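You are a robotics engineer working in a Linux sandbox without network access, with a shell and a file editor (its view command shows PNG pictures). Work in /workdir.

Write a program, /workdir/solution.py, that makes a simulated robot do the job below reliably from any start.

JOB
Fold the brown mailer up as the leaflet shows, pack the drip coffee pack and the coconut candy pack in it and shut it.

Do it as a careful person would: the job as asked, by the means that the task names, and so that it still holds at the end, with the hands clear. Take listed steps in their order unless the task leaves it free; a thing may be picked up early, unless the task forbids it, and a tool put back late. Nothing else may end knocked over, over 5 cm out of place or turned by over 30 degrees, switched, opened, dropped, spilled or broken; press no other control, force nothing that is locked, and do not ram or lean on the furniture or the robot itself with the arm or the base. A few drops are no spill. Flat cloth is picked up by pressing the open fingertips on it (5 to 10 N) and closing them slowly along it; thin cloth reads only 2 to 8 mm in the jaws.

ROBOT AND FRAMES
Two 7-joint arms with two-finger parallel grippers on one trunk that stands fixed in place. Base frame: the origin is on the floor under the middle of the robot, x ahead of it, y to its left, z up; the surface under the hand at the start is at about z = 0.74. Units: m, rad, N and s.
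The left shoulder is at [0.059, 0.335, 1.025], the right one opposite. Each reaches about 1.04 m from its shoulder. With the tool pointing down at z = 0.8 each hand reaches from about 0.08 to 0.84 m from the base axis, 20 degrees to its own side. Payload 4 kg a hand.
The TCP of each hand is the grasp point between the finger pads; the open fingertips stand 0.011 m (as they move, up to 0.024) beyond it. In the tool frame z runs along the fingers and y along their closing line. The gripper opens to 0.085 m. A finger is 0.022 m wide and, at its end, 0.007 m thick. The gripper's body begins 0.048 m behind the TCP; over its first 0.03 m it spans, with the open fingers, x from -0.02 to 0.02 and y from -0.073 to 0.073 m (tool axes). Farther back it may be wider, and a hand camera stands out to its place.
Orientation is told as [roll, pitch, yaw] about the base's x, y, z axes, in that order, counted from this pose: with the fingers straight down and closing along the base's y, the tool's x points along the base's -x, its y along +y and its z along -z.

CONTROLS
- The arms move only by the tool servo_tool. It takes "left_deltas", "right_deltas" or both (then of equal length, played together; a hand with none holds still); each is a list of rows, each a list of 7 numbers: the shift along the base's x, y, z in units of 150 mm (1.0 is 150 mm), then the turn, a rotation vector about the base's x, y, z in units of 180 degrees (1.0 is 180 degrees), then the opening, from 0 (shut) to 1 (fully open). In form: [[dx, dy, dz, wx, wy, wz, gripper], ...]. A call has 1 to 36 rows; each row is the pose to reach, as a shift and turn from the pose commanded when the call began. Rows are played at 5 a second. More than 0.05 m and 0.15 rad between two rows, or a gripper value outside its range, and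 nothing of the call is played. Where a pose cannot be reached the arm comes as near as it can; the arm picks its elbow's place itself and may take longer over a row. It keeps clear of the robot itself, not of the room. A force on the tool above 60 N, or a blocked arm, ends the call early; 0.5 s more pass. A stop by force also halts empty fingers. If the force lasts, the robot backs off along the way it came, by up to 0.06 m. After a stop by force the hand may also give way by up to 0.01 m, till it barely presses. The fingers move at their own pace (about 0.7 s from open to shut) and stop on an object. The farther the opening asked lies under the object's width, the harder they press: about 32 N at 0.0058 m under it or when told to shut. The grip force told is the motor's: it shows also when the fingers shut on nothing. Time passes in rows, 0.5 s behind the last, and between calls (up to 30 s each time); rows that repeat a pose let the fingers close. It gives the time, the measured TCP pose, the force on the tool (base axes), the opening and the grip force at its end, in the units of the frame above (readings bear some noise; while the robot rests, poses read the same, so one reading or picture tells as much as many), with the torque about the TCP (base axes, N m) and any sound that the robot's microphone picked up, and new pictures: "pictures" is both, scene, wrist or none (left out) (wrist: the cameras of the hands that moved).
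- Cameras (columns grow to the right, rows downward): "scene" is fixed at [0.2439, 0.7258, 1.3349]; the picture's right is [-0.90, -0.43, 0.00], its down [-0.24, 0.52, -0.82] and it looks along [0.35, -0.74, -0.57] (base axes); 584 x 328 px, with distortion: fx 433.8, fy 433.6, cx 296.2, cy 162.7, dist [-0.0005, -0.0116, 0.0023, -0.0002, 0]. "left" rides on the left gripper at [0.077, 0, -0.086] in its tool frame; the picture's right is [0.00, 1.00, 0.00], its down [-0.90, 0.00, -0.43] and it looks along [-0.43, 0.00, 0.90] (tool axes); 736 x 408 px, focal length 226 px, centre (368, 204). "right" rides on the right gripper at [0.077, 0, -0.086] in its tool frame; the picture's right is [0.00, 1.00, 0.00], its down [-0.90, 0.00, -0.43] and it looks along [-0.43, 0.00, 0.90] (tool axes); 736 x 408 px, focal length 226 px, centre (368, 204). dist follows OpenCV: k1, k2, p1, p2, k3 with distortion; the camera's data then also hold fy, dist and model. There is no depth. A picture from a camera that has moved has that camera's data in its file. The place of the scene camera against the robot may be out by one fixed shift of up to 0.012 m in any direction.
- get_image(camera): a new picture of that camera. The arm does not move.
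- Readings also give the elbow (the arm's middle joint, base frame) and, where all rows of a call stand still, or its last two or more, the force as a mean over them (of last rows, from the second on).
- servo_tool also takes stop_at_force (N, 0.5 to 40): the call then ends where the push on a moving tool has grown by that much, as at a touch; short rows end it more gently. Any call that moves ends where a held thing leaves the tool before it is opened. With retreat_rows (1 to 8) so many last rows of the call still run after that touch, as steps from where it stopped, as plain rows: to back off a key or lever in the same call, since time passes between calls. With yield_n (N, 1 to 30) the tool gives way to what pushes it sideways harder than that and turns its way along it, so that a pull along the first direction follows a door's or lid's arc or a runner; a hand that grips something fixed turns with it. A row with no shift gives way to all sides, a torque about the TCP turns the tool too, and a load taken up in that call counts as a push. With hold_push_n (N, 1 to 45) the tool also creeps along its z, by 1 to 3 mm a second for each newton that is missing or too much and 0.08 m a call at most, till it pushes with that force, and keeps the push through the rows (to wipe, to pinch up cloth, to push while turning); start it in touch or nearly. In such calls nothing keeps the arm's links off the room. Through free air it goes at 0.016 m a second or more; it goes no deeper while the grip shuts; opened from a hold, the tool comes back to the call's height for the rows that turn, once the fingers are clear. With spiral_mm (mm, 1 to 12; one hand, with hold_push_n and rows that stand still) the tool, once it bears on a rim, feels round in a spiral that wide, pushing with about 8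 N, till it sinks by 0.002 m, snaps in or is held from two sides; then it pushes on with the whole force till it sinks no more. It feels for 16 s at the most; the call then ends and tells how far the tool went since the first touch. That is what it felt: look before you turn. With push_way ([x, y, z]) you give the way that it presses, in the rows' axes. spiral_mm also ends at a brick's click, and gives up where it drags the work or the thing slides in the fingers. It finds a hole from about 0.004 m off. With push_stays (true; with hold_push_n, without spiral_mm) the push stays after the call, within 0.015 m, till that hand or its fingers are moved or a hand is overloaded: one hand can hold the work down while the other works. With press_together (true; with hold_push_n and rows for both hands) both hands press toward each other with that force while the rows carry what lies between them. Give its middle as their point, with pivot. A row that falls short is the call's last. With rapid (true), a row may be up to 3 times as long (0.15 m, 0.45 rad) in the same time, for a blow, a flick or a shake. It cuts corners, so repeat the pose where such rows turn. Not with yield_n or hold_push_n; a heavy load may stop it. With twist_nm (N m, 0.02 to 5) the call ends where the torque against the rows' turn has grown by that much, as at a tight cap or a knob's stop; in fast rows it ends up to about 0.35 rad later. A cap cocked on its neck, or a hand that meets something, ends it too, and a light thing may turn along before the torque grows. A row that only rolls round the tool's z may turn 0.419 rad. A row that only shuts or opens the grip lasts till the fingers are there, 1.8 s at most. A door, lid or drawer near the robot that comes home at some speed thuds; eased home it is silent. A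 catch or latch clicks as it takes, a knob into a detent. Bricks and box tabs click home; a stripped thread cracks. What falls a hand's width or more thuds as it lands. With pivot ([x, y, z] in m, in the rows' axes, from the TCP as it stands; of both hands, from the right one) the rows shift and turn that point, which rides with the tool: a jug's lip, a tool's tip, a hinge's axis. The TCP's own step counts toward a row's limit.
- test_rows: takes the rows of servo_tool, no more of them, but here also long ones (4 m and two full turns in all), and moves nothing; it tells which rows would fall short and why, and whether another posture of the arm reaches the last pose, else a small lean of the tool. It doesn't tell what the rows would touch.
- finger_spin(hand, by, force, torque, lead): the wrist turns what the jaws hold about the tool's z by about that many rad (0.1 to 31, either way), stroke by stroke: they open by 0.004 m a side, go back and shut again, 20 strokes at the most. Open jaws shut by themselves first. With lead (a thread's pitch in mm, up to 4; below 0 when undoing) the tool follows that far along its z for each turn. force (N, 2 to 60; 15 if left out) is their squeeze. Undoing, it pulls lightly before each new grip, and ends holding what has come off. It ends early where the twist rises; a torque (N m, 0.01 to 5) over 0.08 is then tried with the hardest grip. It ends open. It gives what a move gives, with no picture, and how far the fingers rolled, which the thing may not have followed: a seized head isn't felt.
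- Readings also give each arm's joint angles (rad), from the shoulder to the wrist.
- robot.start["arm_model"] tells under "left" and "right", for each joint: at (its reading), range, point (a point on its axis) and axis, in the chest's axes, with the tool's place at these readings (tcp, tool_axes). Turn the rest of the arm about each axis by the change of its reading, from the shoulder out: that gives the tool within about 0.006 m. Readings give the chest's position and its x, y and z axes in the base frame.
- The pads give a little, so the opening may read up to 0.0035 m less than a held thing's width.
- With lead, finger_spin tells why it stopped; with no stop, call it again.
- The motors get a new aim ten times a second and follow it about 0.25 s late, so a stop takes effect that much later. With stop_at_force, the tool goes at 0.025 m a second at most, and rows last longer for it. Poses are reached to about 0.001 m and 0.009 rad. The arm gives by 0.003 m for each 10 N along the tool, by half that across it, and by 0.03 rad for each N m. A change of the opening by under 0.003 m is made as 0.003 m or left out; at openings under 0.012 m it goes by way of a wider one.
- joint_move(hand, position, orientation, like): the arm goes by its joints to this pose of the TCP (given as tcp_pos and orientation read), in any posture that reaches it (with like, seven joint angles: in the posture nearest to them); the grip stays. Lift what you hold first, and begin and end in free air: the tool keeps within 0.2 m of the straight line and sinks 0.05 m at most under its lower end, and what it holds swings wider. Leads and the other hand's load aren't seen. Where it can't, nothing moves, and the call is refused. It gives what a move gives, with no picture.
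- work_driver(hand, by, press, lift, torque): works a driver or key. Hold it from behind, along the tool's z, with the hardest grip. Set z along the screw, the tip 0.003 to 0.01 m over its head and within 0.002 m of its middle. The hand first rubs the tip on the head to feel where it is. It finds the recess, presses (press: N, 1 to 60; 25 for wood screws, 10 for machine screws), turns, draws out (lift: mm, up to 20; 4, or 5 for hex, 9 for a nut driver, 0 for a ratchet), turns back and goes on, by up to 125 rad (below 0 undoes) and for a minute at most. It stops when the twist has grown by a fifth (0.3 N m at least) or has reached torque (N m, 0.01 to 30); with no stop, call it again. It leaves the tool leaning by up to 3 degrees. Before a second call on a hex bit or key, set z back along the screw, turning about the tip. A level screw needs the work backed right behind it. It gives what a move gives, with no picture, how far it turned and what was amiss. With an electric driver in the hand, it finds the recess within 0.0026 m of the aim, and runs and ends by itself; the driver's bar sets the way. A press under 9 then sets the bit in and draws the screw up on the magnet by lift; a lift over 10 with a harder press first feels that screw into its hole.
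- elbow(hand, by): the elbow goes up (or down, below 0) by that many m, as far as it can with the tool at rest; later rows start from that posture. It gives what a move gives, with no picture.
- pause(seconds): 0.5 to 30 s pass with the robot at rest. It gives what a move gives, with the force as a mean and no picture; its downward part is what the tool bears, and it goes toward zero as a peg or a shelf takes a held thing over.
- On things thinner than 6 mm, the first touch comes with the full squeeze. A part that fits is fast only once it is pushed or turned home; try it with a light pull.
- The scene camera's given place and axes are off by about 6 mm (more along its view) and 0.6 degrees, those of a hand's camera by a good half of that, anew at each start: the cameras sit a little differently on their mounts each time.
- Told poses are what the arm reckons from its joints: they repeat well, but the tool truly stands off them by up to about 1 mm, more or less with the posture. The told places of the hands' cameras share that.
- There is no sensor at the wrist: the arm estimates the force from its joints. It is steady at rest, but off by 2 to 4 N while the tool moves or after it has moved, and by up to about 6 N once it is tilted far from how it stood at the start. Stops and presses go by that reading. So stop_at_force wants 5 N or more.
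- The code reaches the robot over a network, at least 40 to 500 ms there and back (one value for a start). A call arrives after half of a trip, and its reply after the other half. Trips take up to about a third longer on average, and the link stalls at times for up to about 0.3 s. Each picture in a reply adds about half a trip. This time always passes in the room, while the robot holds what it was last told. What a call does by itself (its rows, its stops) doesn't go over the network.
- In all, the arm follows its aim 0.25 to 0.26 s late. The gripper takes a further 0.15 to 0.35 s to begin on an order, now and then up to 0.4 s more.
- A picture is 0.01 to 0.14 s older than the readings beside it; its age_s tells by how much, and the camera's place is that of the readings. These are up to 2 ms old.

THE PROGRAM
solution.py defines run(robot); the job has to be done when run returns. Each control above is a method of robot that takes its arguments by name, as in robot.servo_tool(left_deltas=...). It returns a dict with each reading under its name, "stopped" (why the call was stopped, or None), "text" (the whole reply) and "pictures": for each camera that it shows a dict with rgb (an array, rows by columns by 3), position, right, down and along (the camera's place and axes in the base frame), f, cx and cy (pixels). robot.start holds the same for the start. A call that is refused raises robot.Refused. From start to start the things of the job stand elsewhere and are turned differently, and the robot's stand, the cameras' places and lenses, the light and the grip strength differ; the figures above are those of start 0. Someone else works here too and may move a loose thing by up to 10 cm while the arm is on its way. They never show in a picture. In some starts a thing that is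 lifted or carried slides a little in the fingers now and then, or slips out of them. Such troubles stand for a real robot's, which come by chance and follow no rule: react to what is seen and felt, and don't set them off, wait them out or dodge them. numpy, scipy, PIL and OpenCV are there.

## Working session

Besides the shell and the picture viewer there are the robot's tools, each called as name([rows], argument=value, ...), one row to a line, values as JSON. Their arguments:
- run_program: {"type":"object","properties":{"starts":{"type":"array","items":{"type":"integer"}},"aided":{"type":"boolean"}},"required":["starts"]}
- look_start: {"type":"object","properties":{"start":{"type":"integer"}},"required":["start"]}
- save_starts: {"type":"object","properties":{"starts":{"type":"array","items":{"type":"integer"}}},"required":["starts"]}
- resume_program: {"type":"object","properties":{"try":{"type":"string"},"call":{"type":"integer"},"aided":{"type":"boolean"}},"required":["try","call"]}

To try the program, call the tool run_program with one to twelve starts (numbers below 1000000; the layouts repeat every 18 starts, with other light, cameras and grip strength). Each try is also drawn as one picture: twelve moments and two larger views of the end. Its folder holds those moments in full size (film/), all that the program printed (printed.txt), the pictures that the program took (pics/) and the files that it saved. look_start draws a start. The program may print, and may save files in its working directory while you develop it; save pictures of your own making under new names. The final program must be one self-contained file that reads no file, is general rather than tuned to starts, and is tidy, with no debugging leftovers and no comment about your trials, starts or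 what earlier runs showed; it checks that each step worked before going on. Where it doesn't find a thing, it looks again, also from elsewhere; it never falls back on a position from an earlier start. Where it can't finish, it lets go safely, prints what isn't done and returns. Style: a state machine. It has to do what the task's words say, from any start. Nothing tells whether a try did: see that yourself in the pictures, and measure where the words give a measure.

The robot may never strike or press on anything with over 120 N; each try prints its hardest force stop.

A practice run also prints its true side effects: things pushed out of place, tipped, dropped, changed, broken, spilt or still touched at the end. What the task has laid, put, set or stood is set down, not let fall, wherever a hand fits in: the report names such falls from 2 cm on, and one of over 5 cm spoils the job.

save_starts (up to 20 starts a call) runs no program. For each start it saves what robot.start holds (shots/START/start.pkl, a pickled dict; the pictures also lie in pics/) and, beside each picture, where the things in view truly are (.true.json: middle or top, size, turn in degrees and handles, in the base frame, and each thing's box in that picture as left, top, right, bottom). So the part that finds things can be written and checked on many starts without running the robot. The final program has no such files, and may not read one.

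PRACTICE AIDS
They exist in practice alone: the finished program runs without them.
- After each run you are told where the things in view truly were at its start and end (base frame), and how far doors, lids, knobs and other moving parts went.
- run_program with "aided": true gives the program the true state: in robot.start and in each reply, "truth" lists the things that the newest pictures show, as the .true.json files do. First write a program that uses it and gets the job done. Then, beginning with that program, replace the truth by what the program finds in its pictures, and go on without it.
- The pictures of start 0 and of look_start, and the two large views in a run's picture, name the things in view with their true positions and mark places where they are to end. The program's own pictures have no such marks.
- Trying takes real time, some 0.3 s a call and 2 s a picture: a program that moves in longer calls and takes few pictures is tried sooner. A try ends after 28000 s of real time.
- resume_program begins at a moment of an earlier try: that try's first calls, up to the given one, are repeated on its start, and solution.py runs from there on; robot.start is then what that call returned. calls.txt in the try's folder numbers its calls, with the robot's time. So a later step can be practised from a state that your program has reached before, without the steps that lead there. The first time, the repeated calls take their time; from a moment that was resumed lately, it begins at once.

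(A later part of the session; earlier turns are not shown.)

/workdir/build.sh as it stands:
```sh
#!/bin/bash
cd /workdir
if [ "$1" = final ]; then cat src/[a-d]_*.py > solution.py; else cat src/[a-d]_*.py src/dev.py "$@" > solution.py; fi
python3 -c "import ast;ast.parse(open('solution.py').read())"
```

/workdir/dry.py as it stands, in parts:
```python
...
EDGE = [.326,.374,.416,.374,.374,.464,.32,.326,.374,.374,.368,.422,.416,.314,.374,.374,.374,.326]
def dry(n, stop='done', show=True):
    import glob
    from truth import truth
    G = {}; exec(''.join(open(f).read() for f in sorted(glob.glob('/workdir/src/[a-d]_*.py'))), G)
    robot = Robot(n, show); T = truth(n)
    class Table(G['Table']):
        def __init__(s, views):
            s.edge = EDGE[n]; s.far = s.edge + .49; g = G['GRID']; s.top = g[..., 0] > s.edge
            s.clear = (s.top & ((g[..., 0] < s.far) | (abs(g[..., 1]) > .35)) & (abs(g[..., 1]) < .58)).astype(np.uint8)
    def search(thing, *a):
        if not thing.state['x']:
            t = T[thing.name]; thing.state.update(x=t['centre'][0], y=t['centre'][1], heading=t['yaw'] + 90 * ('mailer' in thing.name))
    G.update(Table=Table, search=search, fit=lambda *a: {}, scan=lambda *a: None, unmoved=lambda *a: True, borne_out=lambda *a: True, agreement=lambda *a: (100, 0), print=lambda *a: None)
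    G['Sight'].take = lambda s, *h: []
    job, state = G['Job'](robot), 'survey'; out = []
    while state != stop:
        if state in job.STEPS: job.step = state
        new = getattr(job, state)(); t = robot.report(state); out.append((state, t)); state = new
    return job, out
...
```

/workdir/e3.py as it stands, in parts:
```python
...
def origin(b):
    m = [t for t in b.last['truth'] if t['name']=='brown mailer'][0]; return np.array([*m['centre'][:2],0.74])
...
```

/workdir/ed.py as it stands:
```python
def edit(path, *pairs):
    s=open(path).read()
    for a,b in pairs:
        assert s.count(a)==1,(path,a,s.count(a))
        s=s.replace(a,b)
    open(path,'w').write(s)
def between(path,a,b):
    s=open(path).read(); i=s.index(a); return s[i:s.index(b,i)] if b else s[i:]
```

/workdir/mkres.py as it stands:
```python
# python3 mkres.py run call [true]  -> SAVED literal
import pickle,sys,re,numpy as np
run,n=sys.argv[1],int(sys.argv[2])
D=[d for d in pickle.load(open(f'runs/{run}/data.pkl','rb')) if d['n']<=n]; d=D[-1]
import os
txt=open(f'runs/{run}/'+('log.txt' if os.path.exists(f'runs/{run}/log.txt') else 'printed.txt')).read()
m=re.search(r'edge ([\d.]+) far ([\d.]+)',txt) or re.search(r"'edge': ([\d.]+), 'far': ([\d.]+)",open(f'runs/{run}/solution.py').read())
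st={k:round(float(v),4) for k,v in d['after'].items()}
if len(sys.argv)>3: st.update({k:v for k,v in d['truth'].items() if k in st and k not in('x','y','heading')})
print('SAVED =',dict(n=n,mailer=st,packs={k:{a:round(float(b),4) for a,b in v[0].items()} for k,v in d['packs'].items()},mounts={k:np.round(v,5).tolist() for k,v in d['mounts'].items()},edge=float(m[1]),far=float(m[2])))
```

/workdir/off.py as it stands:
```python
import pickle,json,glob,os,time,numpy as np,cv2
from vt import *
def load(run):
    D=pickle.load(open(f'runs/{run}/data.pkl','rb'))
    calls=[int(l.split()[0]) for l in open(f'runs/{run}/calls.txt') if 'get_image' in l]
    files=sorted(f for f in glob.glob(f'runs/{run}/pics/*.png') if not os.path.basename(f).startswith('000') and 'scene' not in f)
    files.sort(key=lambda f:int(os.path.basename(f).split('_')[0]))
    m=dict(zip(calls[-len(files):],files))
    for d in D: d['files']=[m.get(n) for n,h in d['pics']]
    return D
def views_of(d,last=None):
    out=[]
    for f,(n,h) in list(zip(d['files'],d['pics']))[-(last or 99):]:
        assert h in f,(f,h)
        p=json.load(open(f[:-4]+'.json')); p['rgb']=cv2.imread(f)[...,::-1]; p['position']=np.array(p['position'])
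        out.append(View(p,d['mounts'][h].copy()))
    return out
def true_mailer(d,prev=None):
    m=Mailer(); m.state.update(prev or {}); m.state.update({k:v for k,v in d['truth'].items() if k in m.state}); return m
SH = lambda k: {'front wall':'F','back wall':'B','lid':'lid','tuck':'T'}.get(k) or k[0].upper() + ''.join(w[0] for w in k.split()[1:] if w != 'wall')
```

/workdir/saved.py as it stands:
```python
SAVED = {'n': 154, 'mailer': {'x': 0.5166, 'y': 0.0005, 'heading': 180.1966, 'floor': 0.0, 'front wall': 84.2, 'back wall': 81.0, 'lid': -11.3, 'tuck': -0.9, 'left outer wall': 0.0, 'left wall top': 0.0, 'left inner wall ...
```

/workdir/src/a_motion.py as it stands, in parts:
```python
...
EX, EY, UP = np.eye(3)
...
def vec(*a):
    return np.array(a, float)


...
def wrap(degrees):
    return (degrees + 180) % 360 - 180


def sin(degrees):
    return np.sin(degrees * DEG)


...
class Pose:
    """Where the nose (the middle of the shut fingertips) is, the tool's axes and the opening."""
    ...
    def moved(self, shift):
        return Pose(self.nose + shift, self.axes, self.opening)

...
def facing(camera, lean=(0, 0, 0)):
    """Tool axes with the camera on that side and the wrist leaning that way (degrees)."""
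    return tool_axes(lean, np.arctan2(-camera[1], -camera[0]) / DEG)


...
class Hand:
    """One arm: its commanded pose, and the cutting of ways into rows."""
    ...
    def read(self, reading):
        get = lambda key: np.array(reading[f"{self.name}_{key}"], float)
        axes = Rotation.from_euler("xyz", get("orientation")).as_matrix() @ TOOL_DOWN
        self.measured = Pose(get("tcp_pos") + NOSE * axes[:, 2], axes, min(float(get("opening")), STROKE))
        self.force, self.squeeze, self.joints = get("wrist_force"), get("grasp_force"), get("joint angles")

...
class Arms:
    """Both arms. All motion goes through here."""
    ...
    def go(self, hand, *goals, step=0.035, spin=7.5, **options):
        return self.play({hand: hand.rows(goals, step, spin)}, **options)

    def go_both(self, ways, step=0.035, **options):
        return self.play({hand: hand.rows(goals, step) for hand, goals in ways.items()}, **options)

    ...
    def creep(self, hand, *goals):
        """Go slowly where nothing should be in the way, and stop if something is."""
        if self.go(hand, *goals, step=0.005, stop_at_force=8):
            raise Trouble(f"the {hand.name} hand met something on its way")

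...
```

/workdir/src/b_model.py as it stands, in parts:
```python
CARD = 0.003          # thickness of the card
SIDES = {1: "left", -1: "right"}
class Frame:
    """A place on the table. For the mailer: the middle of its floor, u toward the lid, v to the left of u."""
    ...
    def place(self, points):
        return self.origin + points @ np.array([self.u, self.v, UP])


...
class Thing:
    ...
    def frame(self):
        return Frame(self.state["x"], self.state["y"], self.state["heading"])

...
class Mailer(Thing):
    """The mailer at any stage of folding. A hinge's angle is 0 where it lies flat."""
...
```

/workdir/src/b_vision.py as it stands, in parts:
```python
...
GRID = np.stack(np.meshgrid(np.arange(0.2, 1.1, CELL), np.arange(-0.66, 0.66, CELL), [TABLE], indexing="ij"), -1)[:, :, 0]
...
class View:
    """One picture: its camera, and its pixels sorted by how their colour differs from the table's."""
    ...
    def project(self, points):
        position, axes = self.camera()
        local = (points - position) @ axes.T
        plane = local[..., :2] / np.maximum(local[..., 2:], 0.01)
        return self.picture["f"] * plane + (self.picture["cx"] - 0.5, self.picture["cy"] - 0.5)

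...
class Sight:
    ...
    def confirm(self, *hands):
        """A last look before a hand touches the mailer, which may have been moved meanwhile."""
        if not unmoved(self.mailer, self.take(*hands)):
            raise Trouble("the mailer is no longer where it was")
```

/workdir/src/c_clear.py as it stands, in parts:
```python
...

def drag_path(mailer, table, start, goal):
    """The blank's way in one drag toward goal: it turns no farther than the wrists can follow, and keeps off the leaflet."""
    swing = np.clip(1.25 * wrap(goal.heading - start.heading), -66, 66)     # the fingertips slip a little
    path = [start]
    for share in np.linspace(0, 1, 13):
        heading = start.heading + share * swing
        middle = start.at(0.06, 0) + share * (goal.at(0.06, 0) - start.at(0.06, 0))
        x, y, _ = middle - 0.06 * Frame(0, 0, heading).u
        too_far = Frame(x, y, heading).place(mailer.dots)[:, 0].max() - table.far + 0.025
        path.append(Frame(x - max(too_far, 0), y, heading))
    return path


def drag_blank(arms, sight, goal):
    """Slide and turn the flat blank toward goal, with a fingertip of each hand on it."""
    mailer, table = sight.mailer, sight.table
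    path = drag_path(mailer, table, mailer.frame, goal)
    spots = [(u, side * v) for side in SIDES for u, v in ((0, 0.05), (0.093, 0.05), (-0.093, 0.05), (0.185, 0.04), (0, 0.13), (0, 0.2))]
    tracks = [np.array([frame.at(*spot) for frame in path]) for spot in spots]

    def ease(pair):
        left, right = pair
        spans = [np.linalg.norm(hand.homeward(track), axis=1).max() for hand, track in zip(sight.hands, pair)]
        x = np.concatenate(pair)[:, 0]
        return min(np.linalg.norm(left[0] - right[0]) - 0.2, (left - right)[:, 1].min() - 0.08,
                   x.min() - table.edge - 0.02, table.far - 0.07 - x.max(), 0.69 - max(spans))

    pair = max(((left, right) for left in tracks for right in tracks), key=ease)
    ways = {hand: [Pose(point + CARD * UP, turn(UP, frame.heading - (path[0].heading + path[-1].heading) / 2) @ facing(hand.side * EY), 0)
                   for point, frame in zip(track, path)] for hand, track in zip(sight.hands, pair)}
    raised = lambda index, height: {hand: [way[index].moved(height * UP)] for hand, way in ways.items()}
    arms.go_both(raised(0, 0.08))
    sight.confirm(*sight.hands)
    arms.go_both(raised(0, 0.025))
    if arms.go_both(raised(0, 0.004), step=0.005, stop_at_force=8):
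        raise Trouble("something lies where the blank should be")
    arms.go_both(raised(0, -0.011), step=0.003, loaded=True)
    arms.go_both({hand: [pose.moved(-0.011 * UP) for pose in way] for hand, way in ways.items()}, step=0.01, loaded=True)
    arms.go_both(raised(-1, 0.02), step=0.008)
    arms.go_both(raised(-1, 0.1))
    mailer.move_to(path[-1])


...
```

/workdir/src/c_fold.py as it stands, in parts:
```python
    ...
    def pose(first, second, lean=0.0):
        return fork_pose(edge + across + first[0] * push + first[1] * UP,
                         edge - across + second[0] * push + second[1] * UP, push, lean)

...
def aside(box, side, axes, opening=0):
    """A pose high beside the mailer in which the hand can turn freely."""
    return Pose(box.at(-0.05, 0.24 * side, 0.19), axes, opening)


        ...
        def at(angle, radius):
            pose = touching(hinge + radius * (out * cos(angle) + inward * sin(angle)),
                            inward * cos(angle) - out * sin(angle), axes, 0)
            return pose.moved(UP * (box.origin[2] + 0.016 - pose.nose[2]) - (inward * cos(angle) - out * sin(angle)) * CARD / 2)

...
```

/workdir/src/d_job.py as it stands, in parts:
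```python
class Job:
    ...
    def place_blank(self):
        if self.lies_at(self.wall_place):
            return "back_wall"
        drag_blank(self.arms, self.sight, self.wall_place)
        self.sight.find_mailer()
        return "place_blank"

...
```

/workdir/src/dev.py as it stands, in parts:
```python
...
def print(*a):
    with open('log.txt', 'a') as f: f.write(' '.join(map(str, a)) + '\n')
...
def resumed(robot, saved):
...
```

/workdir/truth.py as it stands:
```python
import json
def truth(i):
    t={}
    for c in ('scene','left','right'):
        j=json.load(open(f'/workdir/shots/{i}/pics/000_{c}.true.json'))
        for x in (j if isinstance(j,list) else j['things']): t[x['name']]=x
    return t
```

View /workdir/v.png

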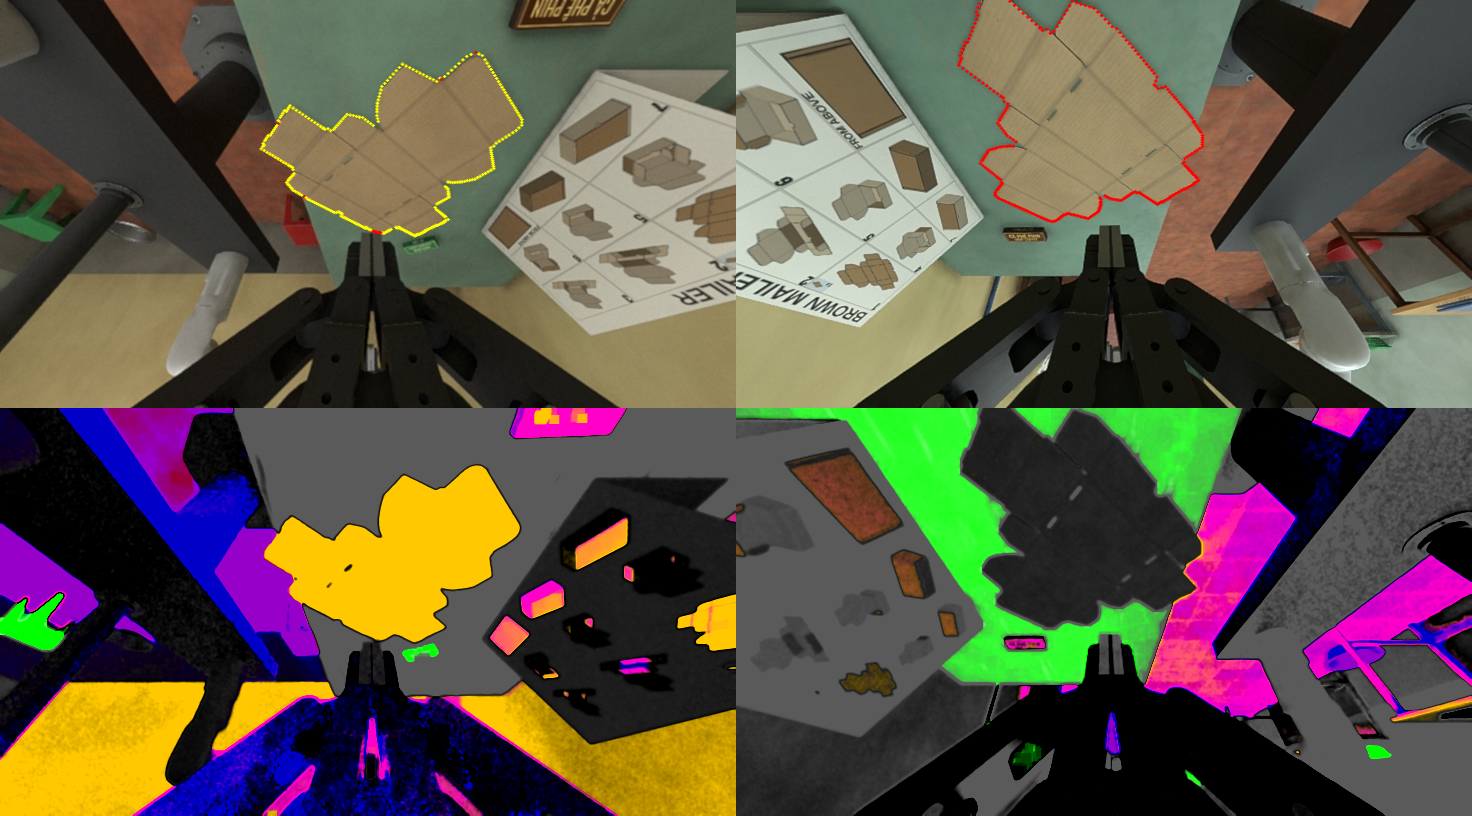

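```bash
cd /workdir && cat > o1.py <<'E'
from off import *
import sys
def bands(p):
    rgb = cv2.GaussianBlur(np.asarray(p["rgb"], np.float32), (0, 0), 0.9)
    r,g,b=np.log(rgb+4).transpose(2,0,1); return np.dstack([r-g,b-g,g])
spots=GRID[(GRID[...,0]>.5)&(GRID[...,0]<.78)&(abs(GRID[...,1])<.55)]
for run in sorted(glob.glob('runs/04[23]_*')):
    out={'left':[],'right':[]}
    for f in sorted(glob.glob(run+'/pics/*.png')):
        h=f[:-4].split('_')[-1]
        if h=='scene': continue
        p=json.load(open(f[:-4]+'.json')); p['rgb']=cv2.imread(f)[...,::-1]; p['position']=np.array(p['position'])
        v=View.__new__(View); v.picture=p; v.mount=np.zeros(6)
        B=bands(p); px=np.round(v.project(spots)).astype(int); ok=(px>=0).all(1)&(px<(736,408)).all(1)
        c=B[px[ok,1],px[ok,0]]; c=c[c[:,2]>3.9]
        if len(c)<200: continue
        q=np.quantile(c[:,0],.15); t=c[abs(c[:,0]-q)<.05]
        out[h].append(np.r_[np.median(t,0),len(t)])
    for h in out:
        a=np.array(out[h]); print(run[5:],h,len(a),np.round(np.median(a,0),2),np.round(a.min(0)-np.median(a,0),2)[:3],np.round(a.max(0)-np.median(a,0),2)[:3],np.round(a[:3,:3].mean(0)-np.median(a,0)[:3],2))
E
python3 o1.py
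```

```text
042_start1 left 36 [-2.0000e-01 -1.3000e-01  4.8500e+00  3.3975e+03] [-0.01 -0.   -0.13] [0.02 0.03 0.16] [-0.    0.01  0.13]
042_start1 right 38 [-1.600e-01 -1.500e-01  5.090e+00  2.749e+03] [-0.01 -0.01 -0.15] [0.03 0.02 0.12] [-0.   -0.01 -0.05]
042_start11 left 40 [-2.300e-01 -1.700e-01  4.890e+00  3.107e+03] [-0.01 -0.   -0.14] [0.02 0.02 0.18] [-0.    0.01  0.05]
042_start11 right 41 [-1.900e-01 -1.400e-01  4.950e+00  3.155e+03] [-0.01 -0.01 -0.16] [0.04 0.03 0.17] [-0.   -0.   -0.03]
042_start2 left 32 [-2.400e-01 -1.400e-01  4.850e+00  2.328e+03] [-0.01 -0.   -0.12] [0.01 0.01 0.15] [-0.01  0.    0.02]
042_start2 right 31 [-2.100e-01 -1.300e-01  4.930e+00  2.725e+03] [-0.01 -0.   -0.24] [0.04 0.04 0.27] [-0.    0.    0.06]
042_start3 left 37 [-1.900e-01 -1.800e-01  4.870e+00  3.639e+03] [-0.01 -0.   -0.13] [0.02 0.02 0.2 ] [-0.01  0.    0.09]
042_start3 right 39 [-1.900e-01 -1.800e-01  4.840e+00  3.813e+03] [-0.01 -0.   -0.14] [0.03 0.03 0.15] [-0.   -0.   -0.04]
043_start2 left 37 [-2.400e-01 -1.400e-01  4.840e+00  2.697e+03] [-0.01 -0.   -0.11] [0.01 0.01 0.16] [-0.01  0.    0.03]
043_start2 right 37 [-2.100e-01 -1.300e-01  4.950e+00  2.732e+03] [-0.01 -0.   -0.26] [0.04 0.04 0.26] [-0.    0.    0.04]
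043_start4 left 32 [-1.800e-01 -1.900e-01  4.750e+00  2.232e+03] [-0.02 -0.   -0.1 ] [0.01 0.   0.15] [-0.02  0.    0.14]
043_start4 right 32 [-2.5000e-01 -1.6000e-01  4.9500e+00  2.0225e+03] [-0.01 -0.   -0.23] [0.01 0.   0.09] [ 0.   -0.   -0.09]
043_start5 left 42 [-1.6000e-01 -1.5000e-01  4.9100e+00  1.8665e+03] [-0.02 -0.13 -0.2 ] [0.35 0.02 0.25] [-0.01  0.    0.06]
043_start5 right 35 [-1.900e-01 -1.300e-01  4.900e+00  2.884e+03] [-0.01 -0.01 -0.19] [0.05 0.04 0.26] [-0.01 -0.   -0.06]
043_start6 left 75 [-1.700e-01 -1.800e-01  4.760e+00  3.664e+03] [-0.01 -0.16 -0.58] [0.36 0.01 0.21] [-0.    0.    0.11]
043_start6 right 78 [-1.9000e-01 -1.7000e-01  4.7400e+00  3.4735e+03] [-0.01 -0.   -0.15] [0.02 0.02 0.12] [-0.    0.   -0.03]
```

```bash
cd /workdir && sed -n 24,37p runs/043_start5/calls.txt | cut -c1-260; ls runs/043_start5 runs/043_start5/film; python3 - <<'E'
import pickle,numpy as np
np.set_printoptions(precision=2,suppress=True)
J=pickle.load(open('/workdir/runs/043_start5/joints.pkl','rb'))
for n,h,q,e in J:
    if n in (29,30,31,236,237,238): print(n,h,q,np.array(e))
E
```

```text
24 50.1 s servo_tool
25 50.1 s get_image
26 50.2 s get_image
27 52.0 s servo_tool
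28 53.5 s servo_tool
29 55.3 s servo_tool
30 59.6 s servo_tool
31 62.9 s servo_tool
32 69.0 s servo_tool
33 74.3 s servo_tool
34 76.9 s servo_tool
35 76.9 s get_image
36 77.0 s get_image
37 81.3 s servo_tool
runs/043_start5:
calls.txt
data.pkl
film
film.png
joints.pkl
log.txt
pics
printed.txt
solution.py

runs/043_start5/film:
00_0s.png
01_33s.png
02_60s.png
03_91s.png
04_116s.png
05_150s.png
06_266s.png
07_336s.png
08_420s.png
09_522s.png
10_659s.png
11_774s.png
29 left [ 0.68  0.87  0.12  1.48 -0.12  0.8  -2.66] [0.31 0.13 1.29]
29 right [ 0.39  1.22  0.22  0.66 -0.22  1.27 -1.24] [ 0.43 -0.19  1.17]
30 left [ 0.41  0.77 -0.12  1.75  0.14  0.62 -1.94] [0.33 0.22 1.33]
30 right [ 0.52  0.92  0.32  1.4  -0.34  0.85 -1.63] [ 0.35 -0.17  1.28]
31 left [ 0.28  0.76 -0.21  1.77  0.25  0.61 -1.62] [0.34 0.26 1.33]
31 right [ 0.69  0.81  0.41  1.7  -0.46  0.7  -1.96] [ 0.3  -0.14  1.31]
236 left [-0.32  1.41 -1.21  0.7   1.29  1.23  1.04] [0.45 0.47 1.1 ]
236 right [ 0.13  0.43  0.2   1.38 -0.53  1.4  -1.4 ] [ 0.24 -0.31  1.41]
237 left [-0.32  1.41 -1.21  0.71  1.29  1.23  1.04] [0.45 0.47 1.1 ]
237 right [ 0.13  0.43  0.2   1.38 -0.53  1.4  -1.4 ] [ 0.24 -0.31  1.41]
238 left [-0.78  0.82 -1.52  1.43  0.99  1.44  0.73] [0.27 0.55 1.32]
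238 right [ 0.13  0.43  0.2   1.38 -0.53  1.4  -1.4 ] [ 0.24 -0.31  1.41]
```

View /workdir/runs/043_start5/film.png

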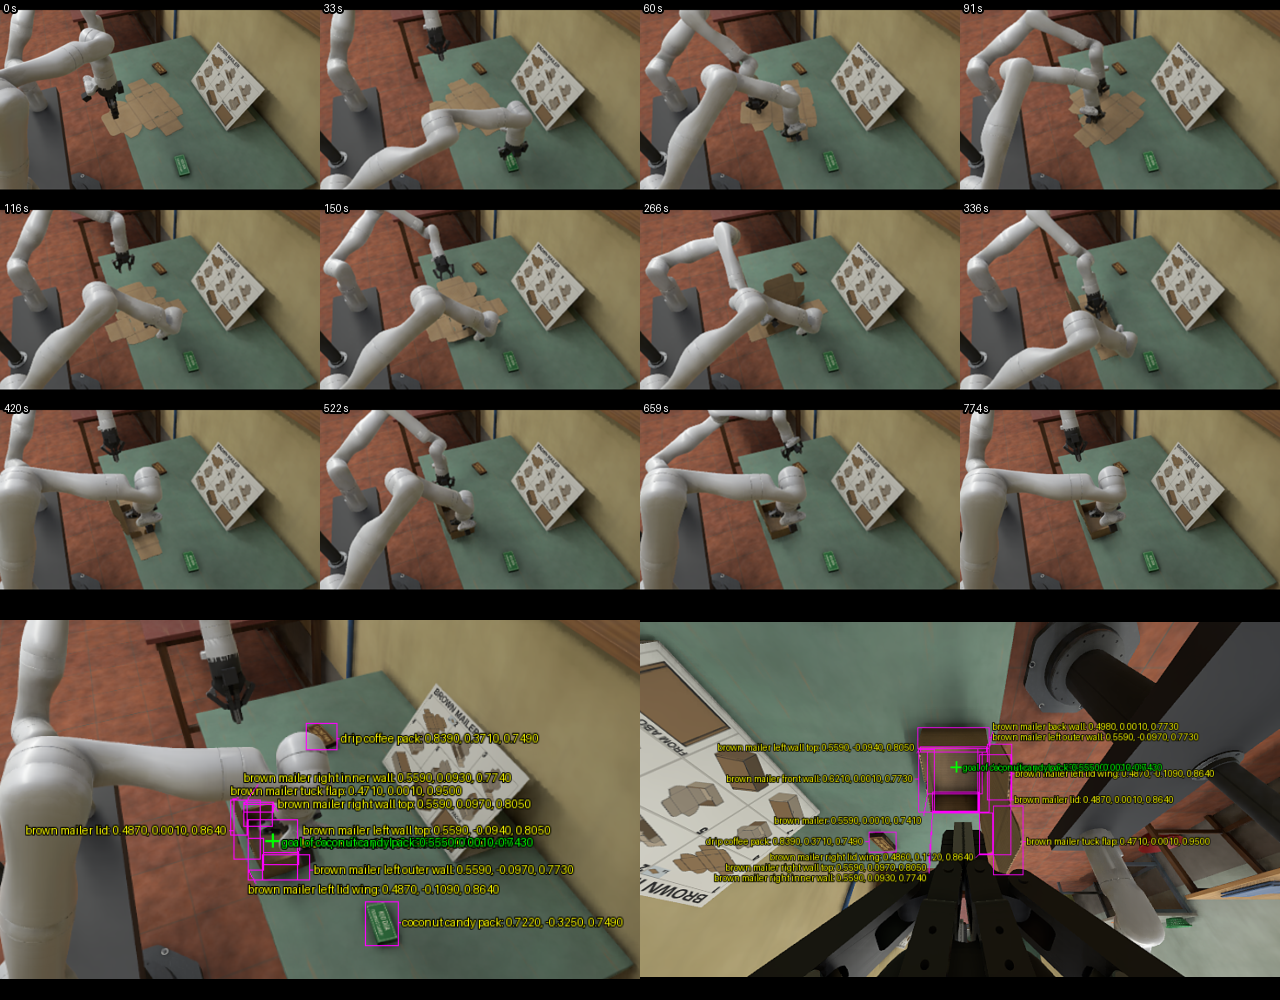

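```bash
cd /workdir && python3 - <<'E'
from truth import truth
import numpy as np
for n in range(18):
    T=truth(n); out=f'{n}'
    for k in ('drip coffee pack','coconut candy pack'):
        c=T[k]['centre']; d=np.array(c[:2])-(0.059,.335*np.sign(c[1])); a=np.degrees(np.arctan2(d[1],d[0]))
        out+=f"  ({c[0]:.2f},{c[1]:.2f}) r={np.linalg.norm(d):.3f} across={abs(np.sin(np.radians(T[k]['yaw']-a))):.2f}"
    print(out)
E
python3 mkres.py 043_start5 28 > saved.py
cat > t3.py <<'E'
def run(robot):
    global TRACE
    job = resumed(robot, SAVED); arms = job.arms; sight = job.sight
    arms.go_both({h: [h.pose.moved(0.08 * UP)] for h in arms.hands})
    old = Arms.play
    def play(self, plan, loaded=False, **o):
        n = max(map(len, plan.values()))
        if not loaded: return old(self, plan, loaded, **o)
        for i in range(0, n, 4):
            old(self, {h: r[min(i, len(r) - 1):i + 4] for h, r in plan.items()}, loaded, **o)
            print(i, *[f"{h.measured.nose} {np.round(h.force)}" for h in arms.hands])
    Arms.play = play
    try: drag_blank(arms, sight, job.wall_place)
    except Trouble as t: print('TROUBLE', t)
E
./build.sh saved.py t3.py
```

```text
0  (0.69,0.35) r=0.627 across=0.74  (0.65,-0.21) r=0.599 across=0.99
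1  (0.70,0.34) r=0.643 across=0.69  (0.65,-0.21) r=0.606 across=0.95
2  (0.67,0.40) r=0.614 across=0.35  (0.69,-0.31) r=0.636 across=0.95
3  (0.74,0.35) r=0.678 across=0.72  (0.69,-0.24) r=0.643 across=0.97
4  (0.76,0.34) r=0.705 across=0.01  (0.69,-0.23) r=0.637 across=0.32
5  (0.83,0.37) r=0.773 across=0.99  (0.67,-0.33) r=0.615 across=0.99
6  (0.66,0.29) r=0.599 across=0.89  (0.69,-0.19) r=0.644 across=0.75
7  (0.67,0.18) r=0.634 across=0.17  (0.48,-0.36) r=0.425 across=0.93
8  (0.63,0.45) r=0.585 across=0.87  (0.80,-0.24) r=0.747 across=0.32
9  (0.74,0.18) r=0.696 across=0.31  (0.68,-0.26) r=0.627 across=0.25
10  (0.71,0.33) r=0.654 across=0.96  (0.63,-0.24) r=0.576 across=0.94
11  (0.67,0.30) r=0.614 across=0.08  (0.67,-0.37) r=0.607 across=0.97
12  (0.80,0.21) r=0.746 across=0.29  (0.82,-0.42) r=0.763 across=0.28
13  (0.60,0.35) r=0.544 across=0.42  (0.68,-0.27) r=0.627 across=1.00
14  (0.73,0.42) r=0.679 across=1.00  (0.60,-0.25) r=0.545 across=0.67
15  (0.73,0.43) r=0.675 across=0.89  (0.71,-0.18) r=0.669 across=0.77
16  (0.73,0.36) r=0.674 across=0.80  (0.69,-0.23) r=0.635 across=0.86
17  (0.44,0.28) r=0.387 across=0.32  (0.82,-0.34) r=0.761 across=0.25
```

resume_program(try="043_start5", call=28)

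```text
start 5: the program ran to its end; ended at 77 s after 20 calls; force stops 0; side effects: none; picture: runs/044_start5/film.png
truly, at the start (base frame, m): brown mailer middle [0.684, 0.091, 0.741], turned 100.0 degrees; drip coffee pack middle [0.831, 0.37, 0.749], turned -80.0 degrees; brown mailer inside top [0.68, 0.091, 0.743], turned 100.0 degrees; coconut candy pack middle [0.674, -0.327, 0.749], turned -98.0 degrees; brown mailer right lid wing middle [0.482, 0.167, 0.741], turned to 0.0 degrees (shut 90.0, open 0.0); brown mailer right back ear middle [0.572, 0.195, 0.741], turned to 0.0 degrees (shut 90.0, open 0.0); brown mailer right inner wall middle [0.648, 0.287, 0.741], turned to 0.0 degrees (shut 90.0, open 0.0); brown mailer right wall top middle [0.655, 0.254, 0.741], turned to 0.0 degrees (shut 90.0, open 0.0); brown mailer right outer wall middle [0.661, 0.219, 0.741], turned to 0.0 degrees (shut 90.0, open 0.0); brown mailer lid middle [0.502, 0.059, 0.741], turned to -0.0 degrees (shut 90.0, open 0.0); brown mailer back wall middle [0.592, 0.075, 0.741], turned to -0.0 degrees (shut 90.0, open 0.0); brown mailer tuck flap middle [0.416, 0.043, 0.741], turned to -0.0 degrees (shut 90.0, open 0.0); brown mailer left lid wing middle [0.521, -0.05, 0.741], turned to 0.0 degrees (shut 90.0, open 0.0); brown mailer right front ear middle [0.752, 0.228, 0.741], turned to -0.0 degrees (shut 90.0, open 0.0); brown mailer left back ear middle [0.616, -0.045, 0.741], turned to 0.0 degrees (shut 90.0, open 0.0); brown mailer front wall middle [0.775, 0.108, 0.741], turned to 0.0 degrees (shut 90.0, open 0.0)
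truly, at the end (base frame, m): brown mailer middle [0.674, 0.062, 0.742], turned 65.0 degrees; drip coffee pack middle [0.831, 0.37, 0.749], turned -80.0 degrees; brown mailer inside top [0.67, 0.063, 0.743], turned 65.0 degrees; coconut candy pack middle [0.722, -0.325, 0.749], turned -98.0 degrees; brown mailer lid middle [0.507, 0.139, 0.741], turned to 0.0 degrees (shut 90.0, open 0.0); brown mailer tuck flap middle [0.427, 0.176, 0.742], turned to 0.0 degrees (shut 90.0, open 0.0); brown mailer left lid wing middle [0.459, 0.04, 0.742], turned to 0.1 degrees (shut 90.0, open 0.0); brown mailer back wall middle [0.589, 0.101, 0.742], turned to -0.0 degrees (shut 90.0, open 0.0); brown mailer right lid wing middle [0.552, 0.24, 0.742], turned to 0.1 degrees (shut 90.0, open 0.0); brown mailer left back ear middle [0.539, -0.011, 0.742], turned to 0.1 degrees (shut 90.0, open 0.0); brown mailer left inner wall middle [0.59, -0.119, 0.742], turned to -0.0 degrees (shut 90.0, open 0.0); brown mailer left wall top middle [0.604, -0.088, 0.742], turned to -0.1 degrees (shut 90.0, open 0.0); brown mailer left outer wall middle [0.619, -0.056, 0.742], turned to 0.1 degrees (shut 90.0, open 0.0); brown mailer right back ear middle [0.642, 0.211, 0.742], turned to 0.0 degrees (shut 90.0, open 0.0); brown mailer right outer wall middle [0.729, 0.179, 0.742], turned to -0.0 degrees (shut 90.0, open 0.0); brown mailer left front ear middle [0.705, -0.088, 0.742], turned to 0.0 degrees (shut 90.0, open 0.0)
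truly, parts that move: brown mailer right lid wing turns from 90 (shut) to 0 (open) degrees: 0 at the start, 0 to 0.1 on the way, 0.1 at the end; brown mailer right back ear turns from 90 (shut) to 0 (open) degrees: 0 at the start, 0 to 0 on the way, 0 at the end; brown mailer right inner wall turns from 90 (shut) to 0 (open) degrees: 0 at the start, 0 to 0 on the way, 0 at the end; brown mailer right wall top turns from 90 (shut) to 0 (open) degrees: 0 at the start, 0 to 0 on the way, 0 at the end; brown mailer right outer wall turns from 90 (shut) to 0 (open) degrees: 0 at the start, 0 to 0 on the way, -0 at the end; brown mailer lid turns from 90 (shut) to 0 (open) degrees: -0 at the start, -0 to -0 on the way, 0 at the end; brown mailer back wall turns from 90 (shut) to 0 (open) degrees: -0 at the start, -0 to -0 on the way, -0 at the end; brown mailer tuck flap turns from 90 (shut) to 0 (open) degrees: -0 at the start, -0 to -0 on the way, 0 at the end
```

```bash
cd /workdir && cat runs/044_start5/log.txt
```

```text
0 [0.5079 0.0182 0.7425] [-3.  4. 14.] [ 0.7191 -0.1054  0.7426] [-4. -3. 11.]
4 [0.5079 0.0182 0.7424] [-4.  5. 19.] [ 0.7192 -0.1054  0.7426] [-6. -4. 14.]
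0 [0.5051 0.0213 0.7427] [ 2. -4. 15.] [ 0.7104 -0.1091  0.7428] [ 6.  3. 11.]
4 [0.4925 0.041  0.7428] [ 2. -6. 15.] [ 0.6821 -0.1196  0.7426] [ 5.  3. 12.]
8 [0.4845 0.0624 0.7427] [ 1. -7. 16.] [ 0.653  -0.1278  0.7427] [ 8.  3. 12.]
12 [0.4809 0.0842 0.7426] [-0. -6. 17.] [ 0.6239 -0.1329  0.7425] [ 6.  3. 11.]
16 [0.4818 0.1041 0.7428] [-1. -8. 17.] [ 0.5947 -0.1349  0.7424] [ 8.  3. 12.]
20 [0.4911 0.1319 0.7428] [-5. -8. 19.] [ 0.5658 -0.1329  0.7427] [ 8.  2. 13.]
24 [0.4918 0.1357 0.7425] [-3. -2. 19.] [ 0.5386 -0.1308  0.7427] [ 8. -2. 15.]
28 [0.4917 0.1359 0.7425] [-3. -1. 18.] [ 0.5089 -0.1227  0.7399] [ 7. -4. 11.]
32 [0.4917 0.1359 0.7425] [-3. -1. 18.] [ 0.4822 -0.1112  0.74  ] [ 8. -4. 11.]
36 [0.4917 0.1359 0.7425] [-3. -1. 17.] [ 0.47   -0.1046  0.7399] [ 8. -6. 12.]
```

```bash
cd /workdir && python3 - <<'E'
from ed import *
edit('src/c_clear.py',
(between('src/c_clear.py','def drag_path','    ways = {hand: [Pose(point + CARD'),
'''def drag_path(mailer, table, start, goal):
    """The blank's way in one drag toward goal: it turns no farther than the wrists can follow, and keeps off the leaflet."""
    swing = np.clip(1.15 * wrap(goal.heading - start.heading), -66, 66)     # the fingertips slip a little
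    path = [start]
    for share in np.linspace(0, 1, 33):
        heading = start.heading + share * swing
        middle = start.at(0.06, 0) + share * (goal.at(0.06, 0) - start.at(0.06, 0))
        x, y, _ = middle - 0.06 * Frame(0, 0, heading).u
        too_far = Frame(x, y, heading).place(mailer.dots)[:, 0].max() - table.far + 0.025
        path.append(Frame(x - max(too_far, 0), y, heading))
    return path


def drag_tracks(hands, table, path):
    """For each hand the track of a spot on the blank, for as much of path as both can follow with room to spare."""
    spots = [(u, side * v) for side in SIDES for u, v in ((0, 0.05), (0.093, 0.05), (-0.093, 0.05), (0.185, 0.04), (0, 0.13), (0, 0.2))]

    def room(pair):
        left, right = pair
        spans = [np.linalg.norm(hand.homeward(track), axis=1).max() for hand, track in zip(hands, pair)]
        x = np.concatenate(pair)[:, 0]
        return min(np.linalg.norm(left[0] - right[0]) - 0.2, (left - right)[:, 1].min() - 0.08,
                   x.min() - table.edge - 0.02, table.far - 0.07 - x.max(), 0.69 - max(spans))

    for count in range(len(path), 8, -4):
        tracks = [np.array([frame.at(*spot) for frame in path[:count]]) for spot in spots]
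        pair = max(((left, right) for left in tracks for right in tracks), key=room)
        if room(pair) > 0:
            break
    return pair


def drag_blank(arms, sight, goal):
    """Slide and turn the flat blank toward goal, with a fingertip of each hand on it."""
    mailer = sight.mailer
    path = drag_path(mailer, sight.table, mailer.frame, goal)
    pair = drag_tracks(arms.hands, sight.table, path)
    path = path[:len(pair[0])]
'''),
("for point, frame in zip(track, path)] for hand, track in zip(sight.hands, pair)}","for point, frame in zip(track, path)] for hand, track in zip(arms.hands, pair)}"),
("sight.confirm(*sight.hands)","sight.confirm(*arms.hands)"),
("arms.go_both(raised(0, -0.011), step=0.003, loaded=True)","arms.go_both(raised(0, -0.013), step=0.003, loaded=True)"),
("pose.moved(-0.011 * UP) for pose in way] for hand, way in ways.items()}, step=0.01, loaded=True)","pose.moved(-0.013 * UP) for pose in way] for hand, way in ways.items()}, loaded=True)"))
E
cat > o2.py <<'E'
import glob,numpy as np
from truth import truth
from dry import EDGE
exec(''.join(open(f).read() for f in sorted(glob.glob('/workdir/src/[a-d]_*.py'))).replace("    return pair\n","    print(len(pair[0]), round(room(pair),3), round(max(np.linalg.norm(np.diff(t,axis=0),axis=1).max() for t in pair),3), end=' | ')\n    return pair\n"))
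class H: 
    def __init__(s,side): s.shoulder=vec(.059,.335*side,0)
    homeward=Hand.homeward
class T: pass
for n in range(18):
    t=truth(n)['brown mailer']; tb=T(); tb.edge=EDGE[n]; tb.far=tb.edge+.49; m=Mailer(); f=Frame(*t['centre'][:2],t['yaw']+90)
    goal=Frame(np.clip(0.55, tb.edge + 0.13, tb.far - 0.27), 0, 90); print(n,round(f.heading),end=': ')
    for i in range(5):
        if abs(wrap(f.heading-90))<7 and np.linalg.norm(f.origin-goal.origin)<.025: break
        p=drag_path(m,tb,f,goal); pair=drag_tracks([H(1),H(-1)],tb,p); e=p[len(pair[0])-1]; f=Frame(*e.origin[:2],f.heading+.87*(e.heading-f.heading))
    print()
E
python3 o2.py
cat > t3.py <<'E'
def run(robot):
    job = resumed(robot, SAVED); arms = job.arms; sight = job.sight
    arms.go_both({h: [h.pose.moved(0.08 * UP)] for h in arms.hands})
    try:
        while job.place_blank() == 'place_blank': pass
    except Trouble as t: print('TROUBLE', t)
E
./build.sh saved.py t3.py
```

```text
0 0: 34 0.026 0.007 | 34 0.087 0.003 | 
1 7: 34 0.012 0.006 | 34 0.087 0.002 | 
2 -27: 34 0.036 0.015 | 34 0.012 0.006 | 
3 -7: 34 0.014 0.009 | 34 0.081 0.004 | 
4 7: 34 0.011 0.005 | 34 0.087 0.002 | 
5 190: 18 0.003 0.005 | 34 0.006 0.004 | 34 0.054 0.001 | 
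6 26: 34 0.065 0.009 | 
7 -22: 34 0.06 0.008 | 34 0.078 0.005 | 
8 37: 34 0.057 0.008 | 
9 -9: 34 0.021 0.008 | 34 0.08 0.004 | 
10 -2: 34 0.019 0.006 | 34 0.083 0.003 | 
11 119: 34 0.049 0.005 | 
12 196: 14 0.007 0.009 | 34 0.01 0.01 | 34 0.053 0.003 | 
13 131: 34 0.092 0.005 | 
14 85: 
15 -6: 34 0.051 0.008 | 34 0.081 0.004 | 
16 160: 34 0.021 0.007 | 34 0.092 0.001 | 
17 -24: 34 0.061 0.03 | 34 0.078 0.006 | 
```

resume_program(try="043_start5", call=28, aided=true)

```text
start 5: the program ran to its end; ended at 114 s after 37 calls; force stops 0; side effects: none; picture: runs/045_start5/film.png
truly, at the start (base frame, m): brown mailer middle [0.684, 0.091, 0.741], turned 100.0 degrees; drip coffee pack middle [0.831, 0.37, 0.749], turned -80.0 degrees; brown mailer inside top [0.68, 0.091, 0.743], turned 100.0 degrees; coconut candy pack middle [0.674, -0.327, 0.749], turned -98.0 degrees; brown mailer right lid wing middle [0.482, 0.167, 0.741], turned to 0.0 degrees (shut 90.0, open 0.0); brown mailer right back ear middle [0.572, 0.195, 0.741], turned to 0.0 degrees (shut 90.0, open 0.0); brown mailer right inner wall middle [0.648, 0.287, 0.741], turned to 0.0 degrees (shut 90.0, open 0.0); brown mailer right wall top middle [0.655, 0.254, 0.741], turned to 0.0 degrees (shut 90.0, open 0.0); brown mailer right outer wall middle [0.661, 0.219, 0.741], turned to 0.0 degrees (shut 90.0, open 0.0); brown mailer lid middle [0.502, 0.059, 0.741], turned to -0.0 degrees (shut 90.0, open 0.0); brown mailer back wall middle [0.592, 0.075, 0.741], turned to -0.0 degrees (shut 90.0, open 0.0); brown mailer tuck flap middle [0.416, 0.043, 0.741], turned to -0.0 degrees (shut 90.0, open 0.0); brown mailer left lid wing middle [0.521, -0.05, 0.741], turned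 to 0.0 degrees (shut 90.0, open 0.0); brown mailer right front ear middle [0.752, 0.228, 0.741], turned to -0.0 degrees (shut 90.0, open 0.0); brown mailer left back ear middle [0.616, -0.045, 0.741], turned to 0.0 degrees (shut 90.0, open 0.0); brown mailer front wall middle [0.775, 0.108, 0.741], turned to 0.0 degrees (shut 90.0, open 0.0)
truly, at the end (base frame, m): brown mailer middle [0.616, -0.004, 0.742], turned 6.0 degrees; drip coffee pack middle [0.831, 0.37, 0.749], turned -80.0 degrees; brown mailer inside top [0.616, 0.0, 0.743], turned 6.0 degrees; coconut candy pack middle [0.722, -0.325, 0.749], turned -98.0 degrees; brown mailer tuck flap middle [0.59, 0.267, 0.742], turned to 0.1 degrees (shut 90.0, open 0.0); brown mailer front wall middle [0.625, -0.096, 0.741], turned to 0.0 degrees (shut 90.0, open 0.0); brown mailer left front ear middle [0.503, -0.107, 0.742], turned to 0.0 degrees (shut 90.0, open 0.0); brown mailer lid middle [0.598, 0.18, 0.742], turned to 0.0 degrees (shut 90.0, open 0.0); brown mailer left outer wall middle [0.487, -0.016, 0.742], turned to 0.0 degrees (shut 90.0, open 0.0); brown mailer right lid wing middle [0.708, 0.192, 0.742], turned to 0.2 degrees (shut 90.0, open 0.0); brown mailer left lid wing middle [0.488, 0.17, 0.742], turned to 0.1 degrees (shut 90.0, open 0.0); brown mailer right front ear middle [0.747, -0.083, 0.742], turned to 0.0 degrees (shut 90.0, open 0.0); brown mailer left wall top middle [0.452, -0.02, 0.742], turned to 0.0 degrees (shut 90.0, open 0.0); brown mailer left inner wall middle [0.418, -0.023, 0.742], turned to 0.0 degrees (shut 90.0, open 0.0); brown mailer back wall middle [0.607, 0.089, 0.742], turned to -0.0 degrees (shut 90.0, open 0.0); brown mailer right outer wall middle [0.745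, 0.009, 0.742], turned to 0.0 degrees (shut 90.0, open 0.0)
truly, parts that move: brown mailer right lid wing turns from 90 (shut) to 0 (open) degrees: 0 at the start, 0 to 0.2 on the way, 0.2 at the end; brown mailer right back ear turns from 90 (shut) to 0 (open) degrees: 0 at the start, 0 to 0.1 on the way, 0.1 at the end; brown mailer right inner wall turns from 90 (shut) to 0 (open) degrees: 0 at the start, 0 to 0 on the way, 0 at the end; brown mailer right wall top turns from 90 (shut) to 0 (open) degrees: 0 at the start, 0 to 0.2 on the way, 0.2 at the end; brown mailer right outer wall turns from 90 (shut) to 0 (open) degrees: 0 at the start, 0 to 0 on the way, 0 at the end; brown mailer lid turns from 90 (shut) to 0 (open) degrees: -0 at the start, -0 to -0 on the way, 0 at the end; brown mailer back wall turns from 90 (shut) to 0 (open) degrees: -0 at the start, -0 to -0 on the way, -0 at the end; brown mailer tuck flap turns from 90 (shut) to 0 (open) degrees: -0 at the start, -0 to 0.1 on the way, 0.1 at the end
```

```bash
cd /workdir && cat runs/045_start5/log.txt; grep -n "pack" runs/043_start6/log.txt | head -3; sed -n 232,250p runs/043_start6/calls.txt | tr '\n' ';'
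```

```text
[survey look] #41 t=73 (0.670,0.058,167) err -0.6,-1.0,-0.2 [584   2]
[survey look] #53 t=92 (0.645,0.015,123) err -0.8,-0.2,0.1 [564   6]
[survey look] #65 t=113 (0.615,-0.004,96) err -1.2,-0.2,-0.5 [588   2]
35:[pack confirm -6145!] #246 t=625 (0.501,-0.003,180) err -14.8,-3.3,0.4 F=88/88 [ 2 83]
36:packing: the mailer is no longer where it was
39:[pack look] #250 t=632 (0.478,0.092,182) err 1.5,-1.5,-0.1 [453  23]
232 596.5 s get_image;233 596.8 s get_image;234 601.2 s servo_tool;235 601.4 s get_image;236 602.5 s servo_tool;237 604.8 s servo_tool;238 607.9 s servo_tool;239 611.4 s servo_tool;240 611.5 s get_image;241 614.5 s servo_tool;242 617.7 s servo_tool;243 621.4 s servo_tool;244 624.2 s servo_tool;245 625.3 s servo_tool;246 625.4 s get_image;247 629.6 s servo_tool;248 631.8 s servo_tool;249 631.9 s get_image;250 632.2 s get_image;
```

```bash
cd /workdir && sed -i 's/1.15 \* wrap(goal.heading/1.35 * wrap(goal.heading/' src/c_clear.py && python3 mkres.py 043_start6 233 true > saved.py
cat > t3.py <<'E'
def run(robot):
    job = resumed(robot, SAVED); arms = job.arms; sight = job.sight; hand = arms.left
    box = Frame(0.501, 0.0, 180); axes = facing(EY)
    arms.go(arms.right, aside(box, 1, arms.right.pose.axes))
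    arms.go(hand, Pose(box.at(0, 0, 0.14), axes, 0.045))
    try:
        for h in (0.026, 0.018, 0.012, 0.008, 0.003):
            arms.go(hand, Pose(box.at(0, 0, 0.1), axes, 0.045)); arms.creep(hand, Pose(box.at(0, 0, h), axes, 0.045)); out = f"h={h}: "
            for o in np.arange(0.048, 0.085, 0.0032):
                arms.go(hand, *[Pose(box.at(0, 0, h), axes, o)] * 4, loaded=True)
                out += f" {o*1000:.0f}:{hand.measured.opening*1000:.1f}/{hand.squeeze:.0f}/{hand.force[0]:.0f},{hand.force[2]:.0f}"
                if o - hand.measured.opening > 0.0015: break
            print(out)
            arms.go(hand, *[Pose(box.at(0, 0, h), axes, 0.045)] * 4)
    except Trouble as t: print('TROUBLE', t)
E
./build.sh saved.py t3.py
```

```text
(no output)
```

resume_program(try="043_start6", call=233)

```text
start 6: the program ran to its end; ended at 711 s after 62 calls; force stops 0; side effects: none; picture: runs/046_start6/film.png
truly, at the start (base frame, m): brown mailer middle [0.493, -0.008, 0.741], turned -64.0 degrees; drip coffee pack middle [0.657, 0.293, 0.749], turned -121.0 degrees; brown mailer inside top [0.497, -0.007, 0.743], turned -64.0 degrees; coconut candy pack middle [0.687, -0.194, 0.749], turned 61.0 degrees; brown mailer right front ear middle [0.465, -0.159, 0.741], turned to -0.0 degrees (shut 90.0, open 0.0); brown mailer right wall top middle [0.566, -0.156, 0.741], turned to 0.0 degrees (shut 90.0, open 0.0); brown mailer right outer wall middle [0.55, -0.125, 0.741], turned to 0.0 degrees (shut 90.0, open 0.0); brown mailer right inner wall middle [0.581, -0.187, 0.741], turned to 0.0 degrees (shut 90.0, open 0.0); brown mailer left back ear middle [0.522, 0.142, 0.741], turned to 0.0 degrees (shut 90.0, open 0.0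); brown mailer left inner wall middle [0.406, 0.171, 0.741], turned to 0.0 degrees (shut 90.0, open 0.0); brown mailer left wall top middle [0.421, 0.14, 0.741], turned to 0.0 degrees (shut 90.0, open 0.0); brown mailer left lid wing middle [0.611, 0.172, 0.741], turned to 0.0 degrees (shut 90.0, open 0.0); brown mailer left outer wall middle [0.436, 0.108, 0.741], turned to 0.0 degrees (shut 90.0, open 0.0); brown mailer right back ear middle [0.629, -0.078, 0.741], turned to 0.0 degrees (shut 90.0, open 0.0); brown mailer front wall middle [0.41, -0.049, 0.741], turned to 0.0 degrees (shut 90.0, open 0.0); brown mailer back wall middle [0.577, 0.033, 0.741], turned to -0.0 degrees (shut 90.0, open 0.0)
truly, at the end (base frame, m): brown mailer middle [0.501, -0.001, 0.741], turned 90.0 degrees; drip coffee pack middle [0.699, 0.355, 0.749], turned -121.0 degrees; brown mailer inside top [0.497, -0.001, 0.743], turned 90.0 degrees; coconut candy pack middle [0.722, -0.234, 0.749], turned 61.0 degrees; brown mailer back wall middle [0.439, -0.001, 0.773], turned to 88.8 degrees (shut 90.0, open 0.0); brown mailer front wall middle [0.564, -0.002, 0.773], turned to 88.9 degrees (shut 90.0, open 0.0); brown mailer right inner wall middle [0.502, 0.09, 0.775], turned to 98.5 degrees (shut 90.0, open 0.0); brown mailer left inner wall middle [0.501, -0.093, 0.775], turned to 98.2 degrees (shut 90.0, open 0.0); brown mailer right outer wall middle [0.502, 0.097, 0.773], turned to 89.6 degrees (shut 90.0, open 0.0); brown mailer right back ear middle [0.467, 0.094, 0.772], turned to 89.5 degrees (shut 90.0, open 0.0); brown mailer right front ear middle [0.537, 0.094, 0.772], turned to 89.5 degrees (shut 90.0, open 0.0); brown mailer right wall top middle [0.502, 0.094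, 0.805], turned to 80.7 degrees (shut 90.0, open 0.0); brown mailer left outer wall middle [0.501, -0.1, 0.773], turned to 89.6 degrees (shut 90.0, open 0.0); brown mailer left back ear middle [0.466, -0.096, 0.772], turned to 89.5 degrees (shut 90.0, open 0.0); brown mailer left front ear middle [0.536, -0.097, 0.772], turned to 89.5 degrees (shut 90.0, open 0.0); brown mailer left wall top middle [0.501, -0.096, 0.805], turned to 81.1 degrees (shut 90.0, open 0.0)
truly, parts that move: brown mailer right front ear turns from 90 (shut) to 0 (open) degrees: -0 at the start, -46.6 to 151.8 on the way, 89.5 at the end; brown mailer right wall top turns from 90 (shut) to 0 (open) degrees: 0 at the start, 0 to 99.2 on the way, 80.7 at the end; brown mailer right outer wall turns from 90 (shut) to 0 (open) degrees: 0 at the start, 0 to 90.4 on the way, 89.6 at the end; brown mailer right inner wall turns from 90 (shut) to 0 (open) degrees: 0 at the start, 0 to 109.9 on the way, 98.5 at the end; brown mailer left back ear turns from 90 (shut) to 0 (open) degrees: 0 at the start, -55.9 to 146.4 on the way, 89.5 at the end; brown mailer left inner wall turns from 90 (shut) to 0 (open) degrees: 0 at the start, 0 to 109 on the way, 98.2 at the end; brown mailer left wall top turns from 90 (shut) to 0 (open) degrees: 0 at the start, 0 to 98.3 on the way, 81.1 at the end; brown mailer left lid wing turns from 90 (shut) to 0 (open) degrees: 0 at the start, 0 to 0.1 on the way, 0.1 at the end
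```

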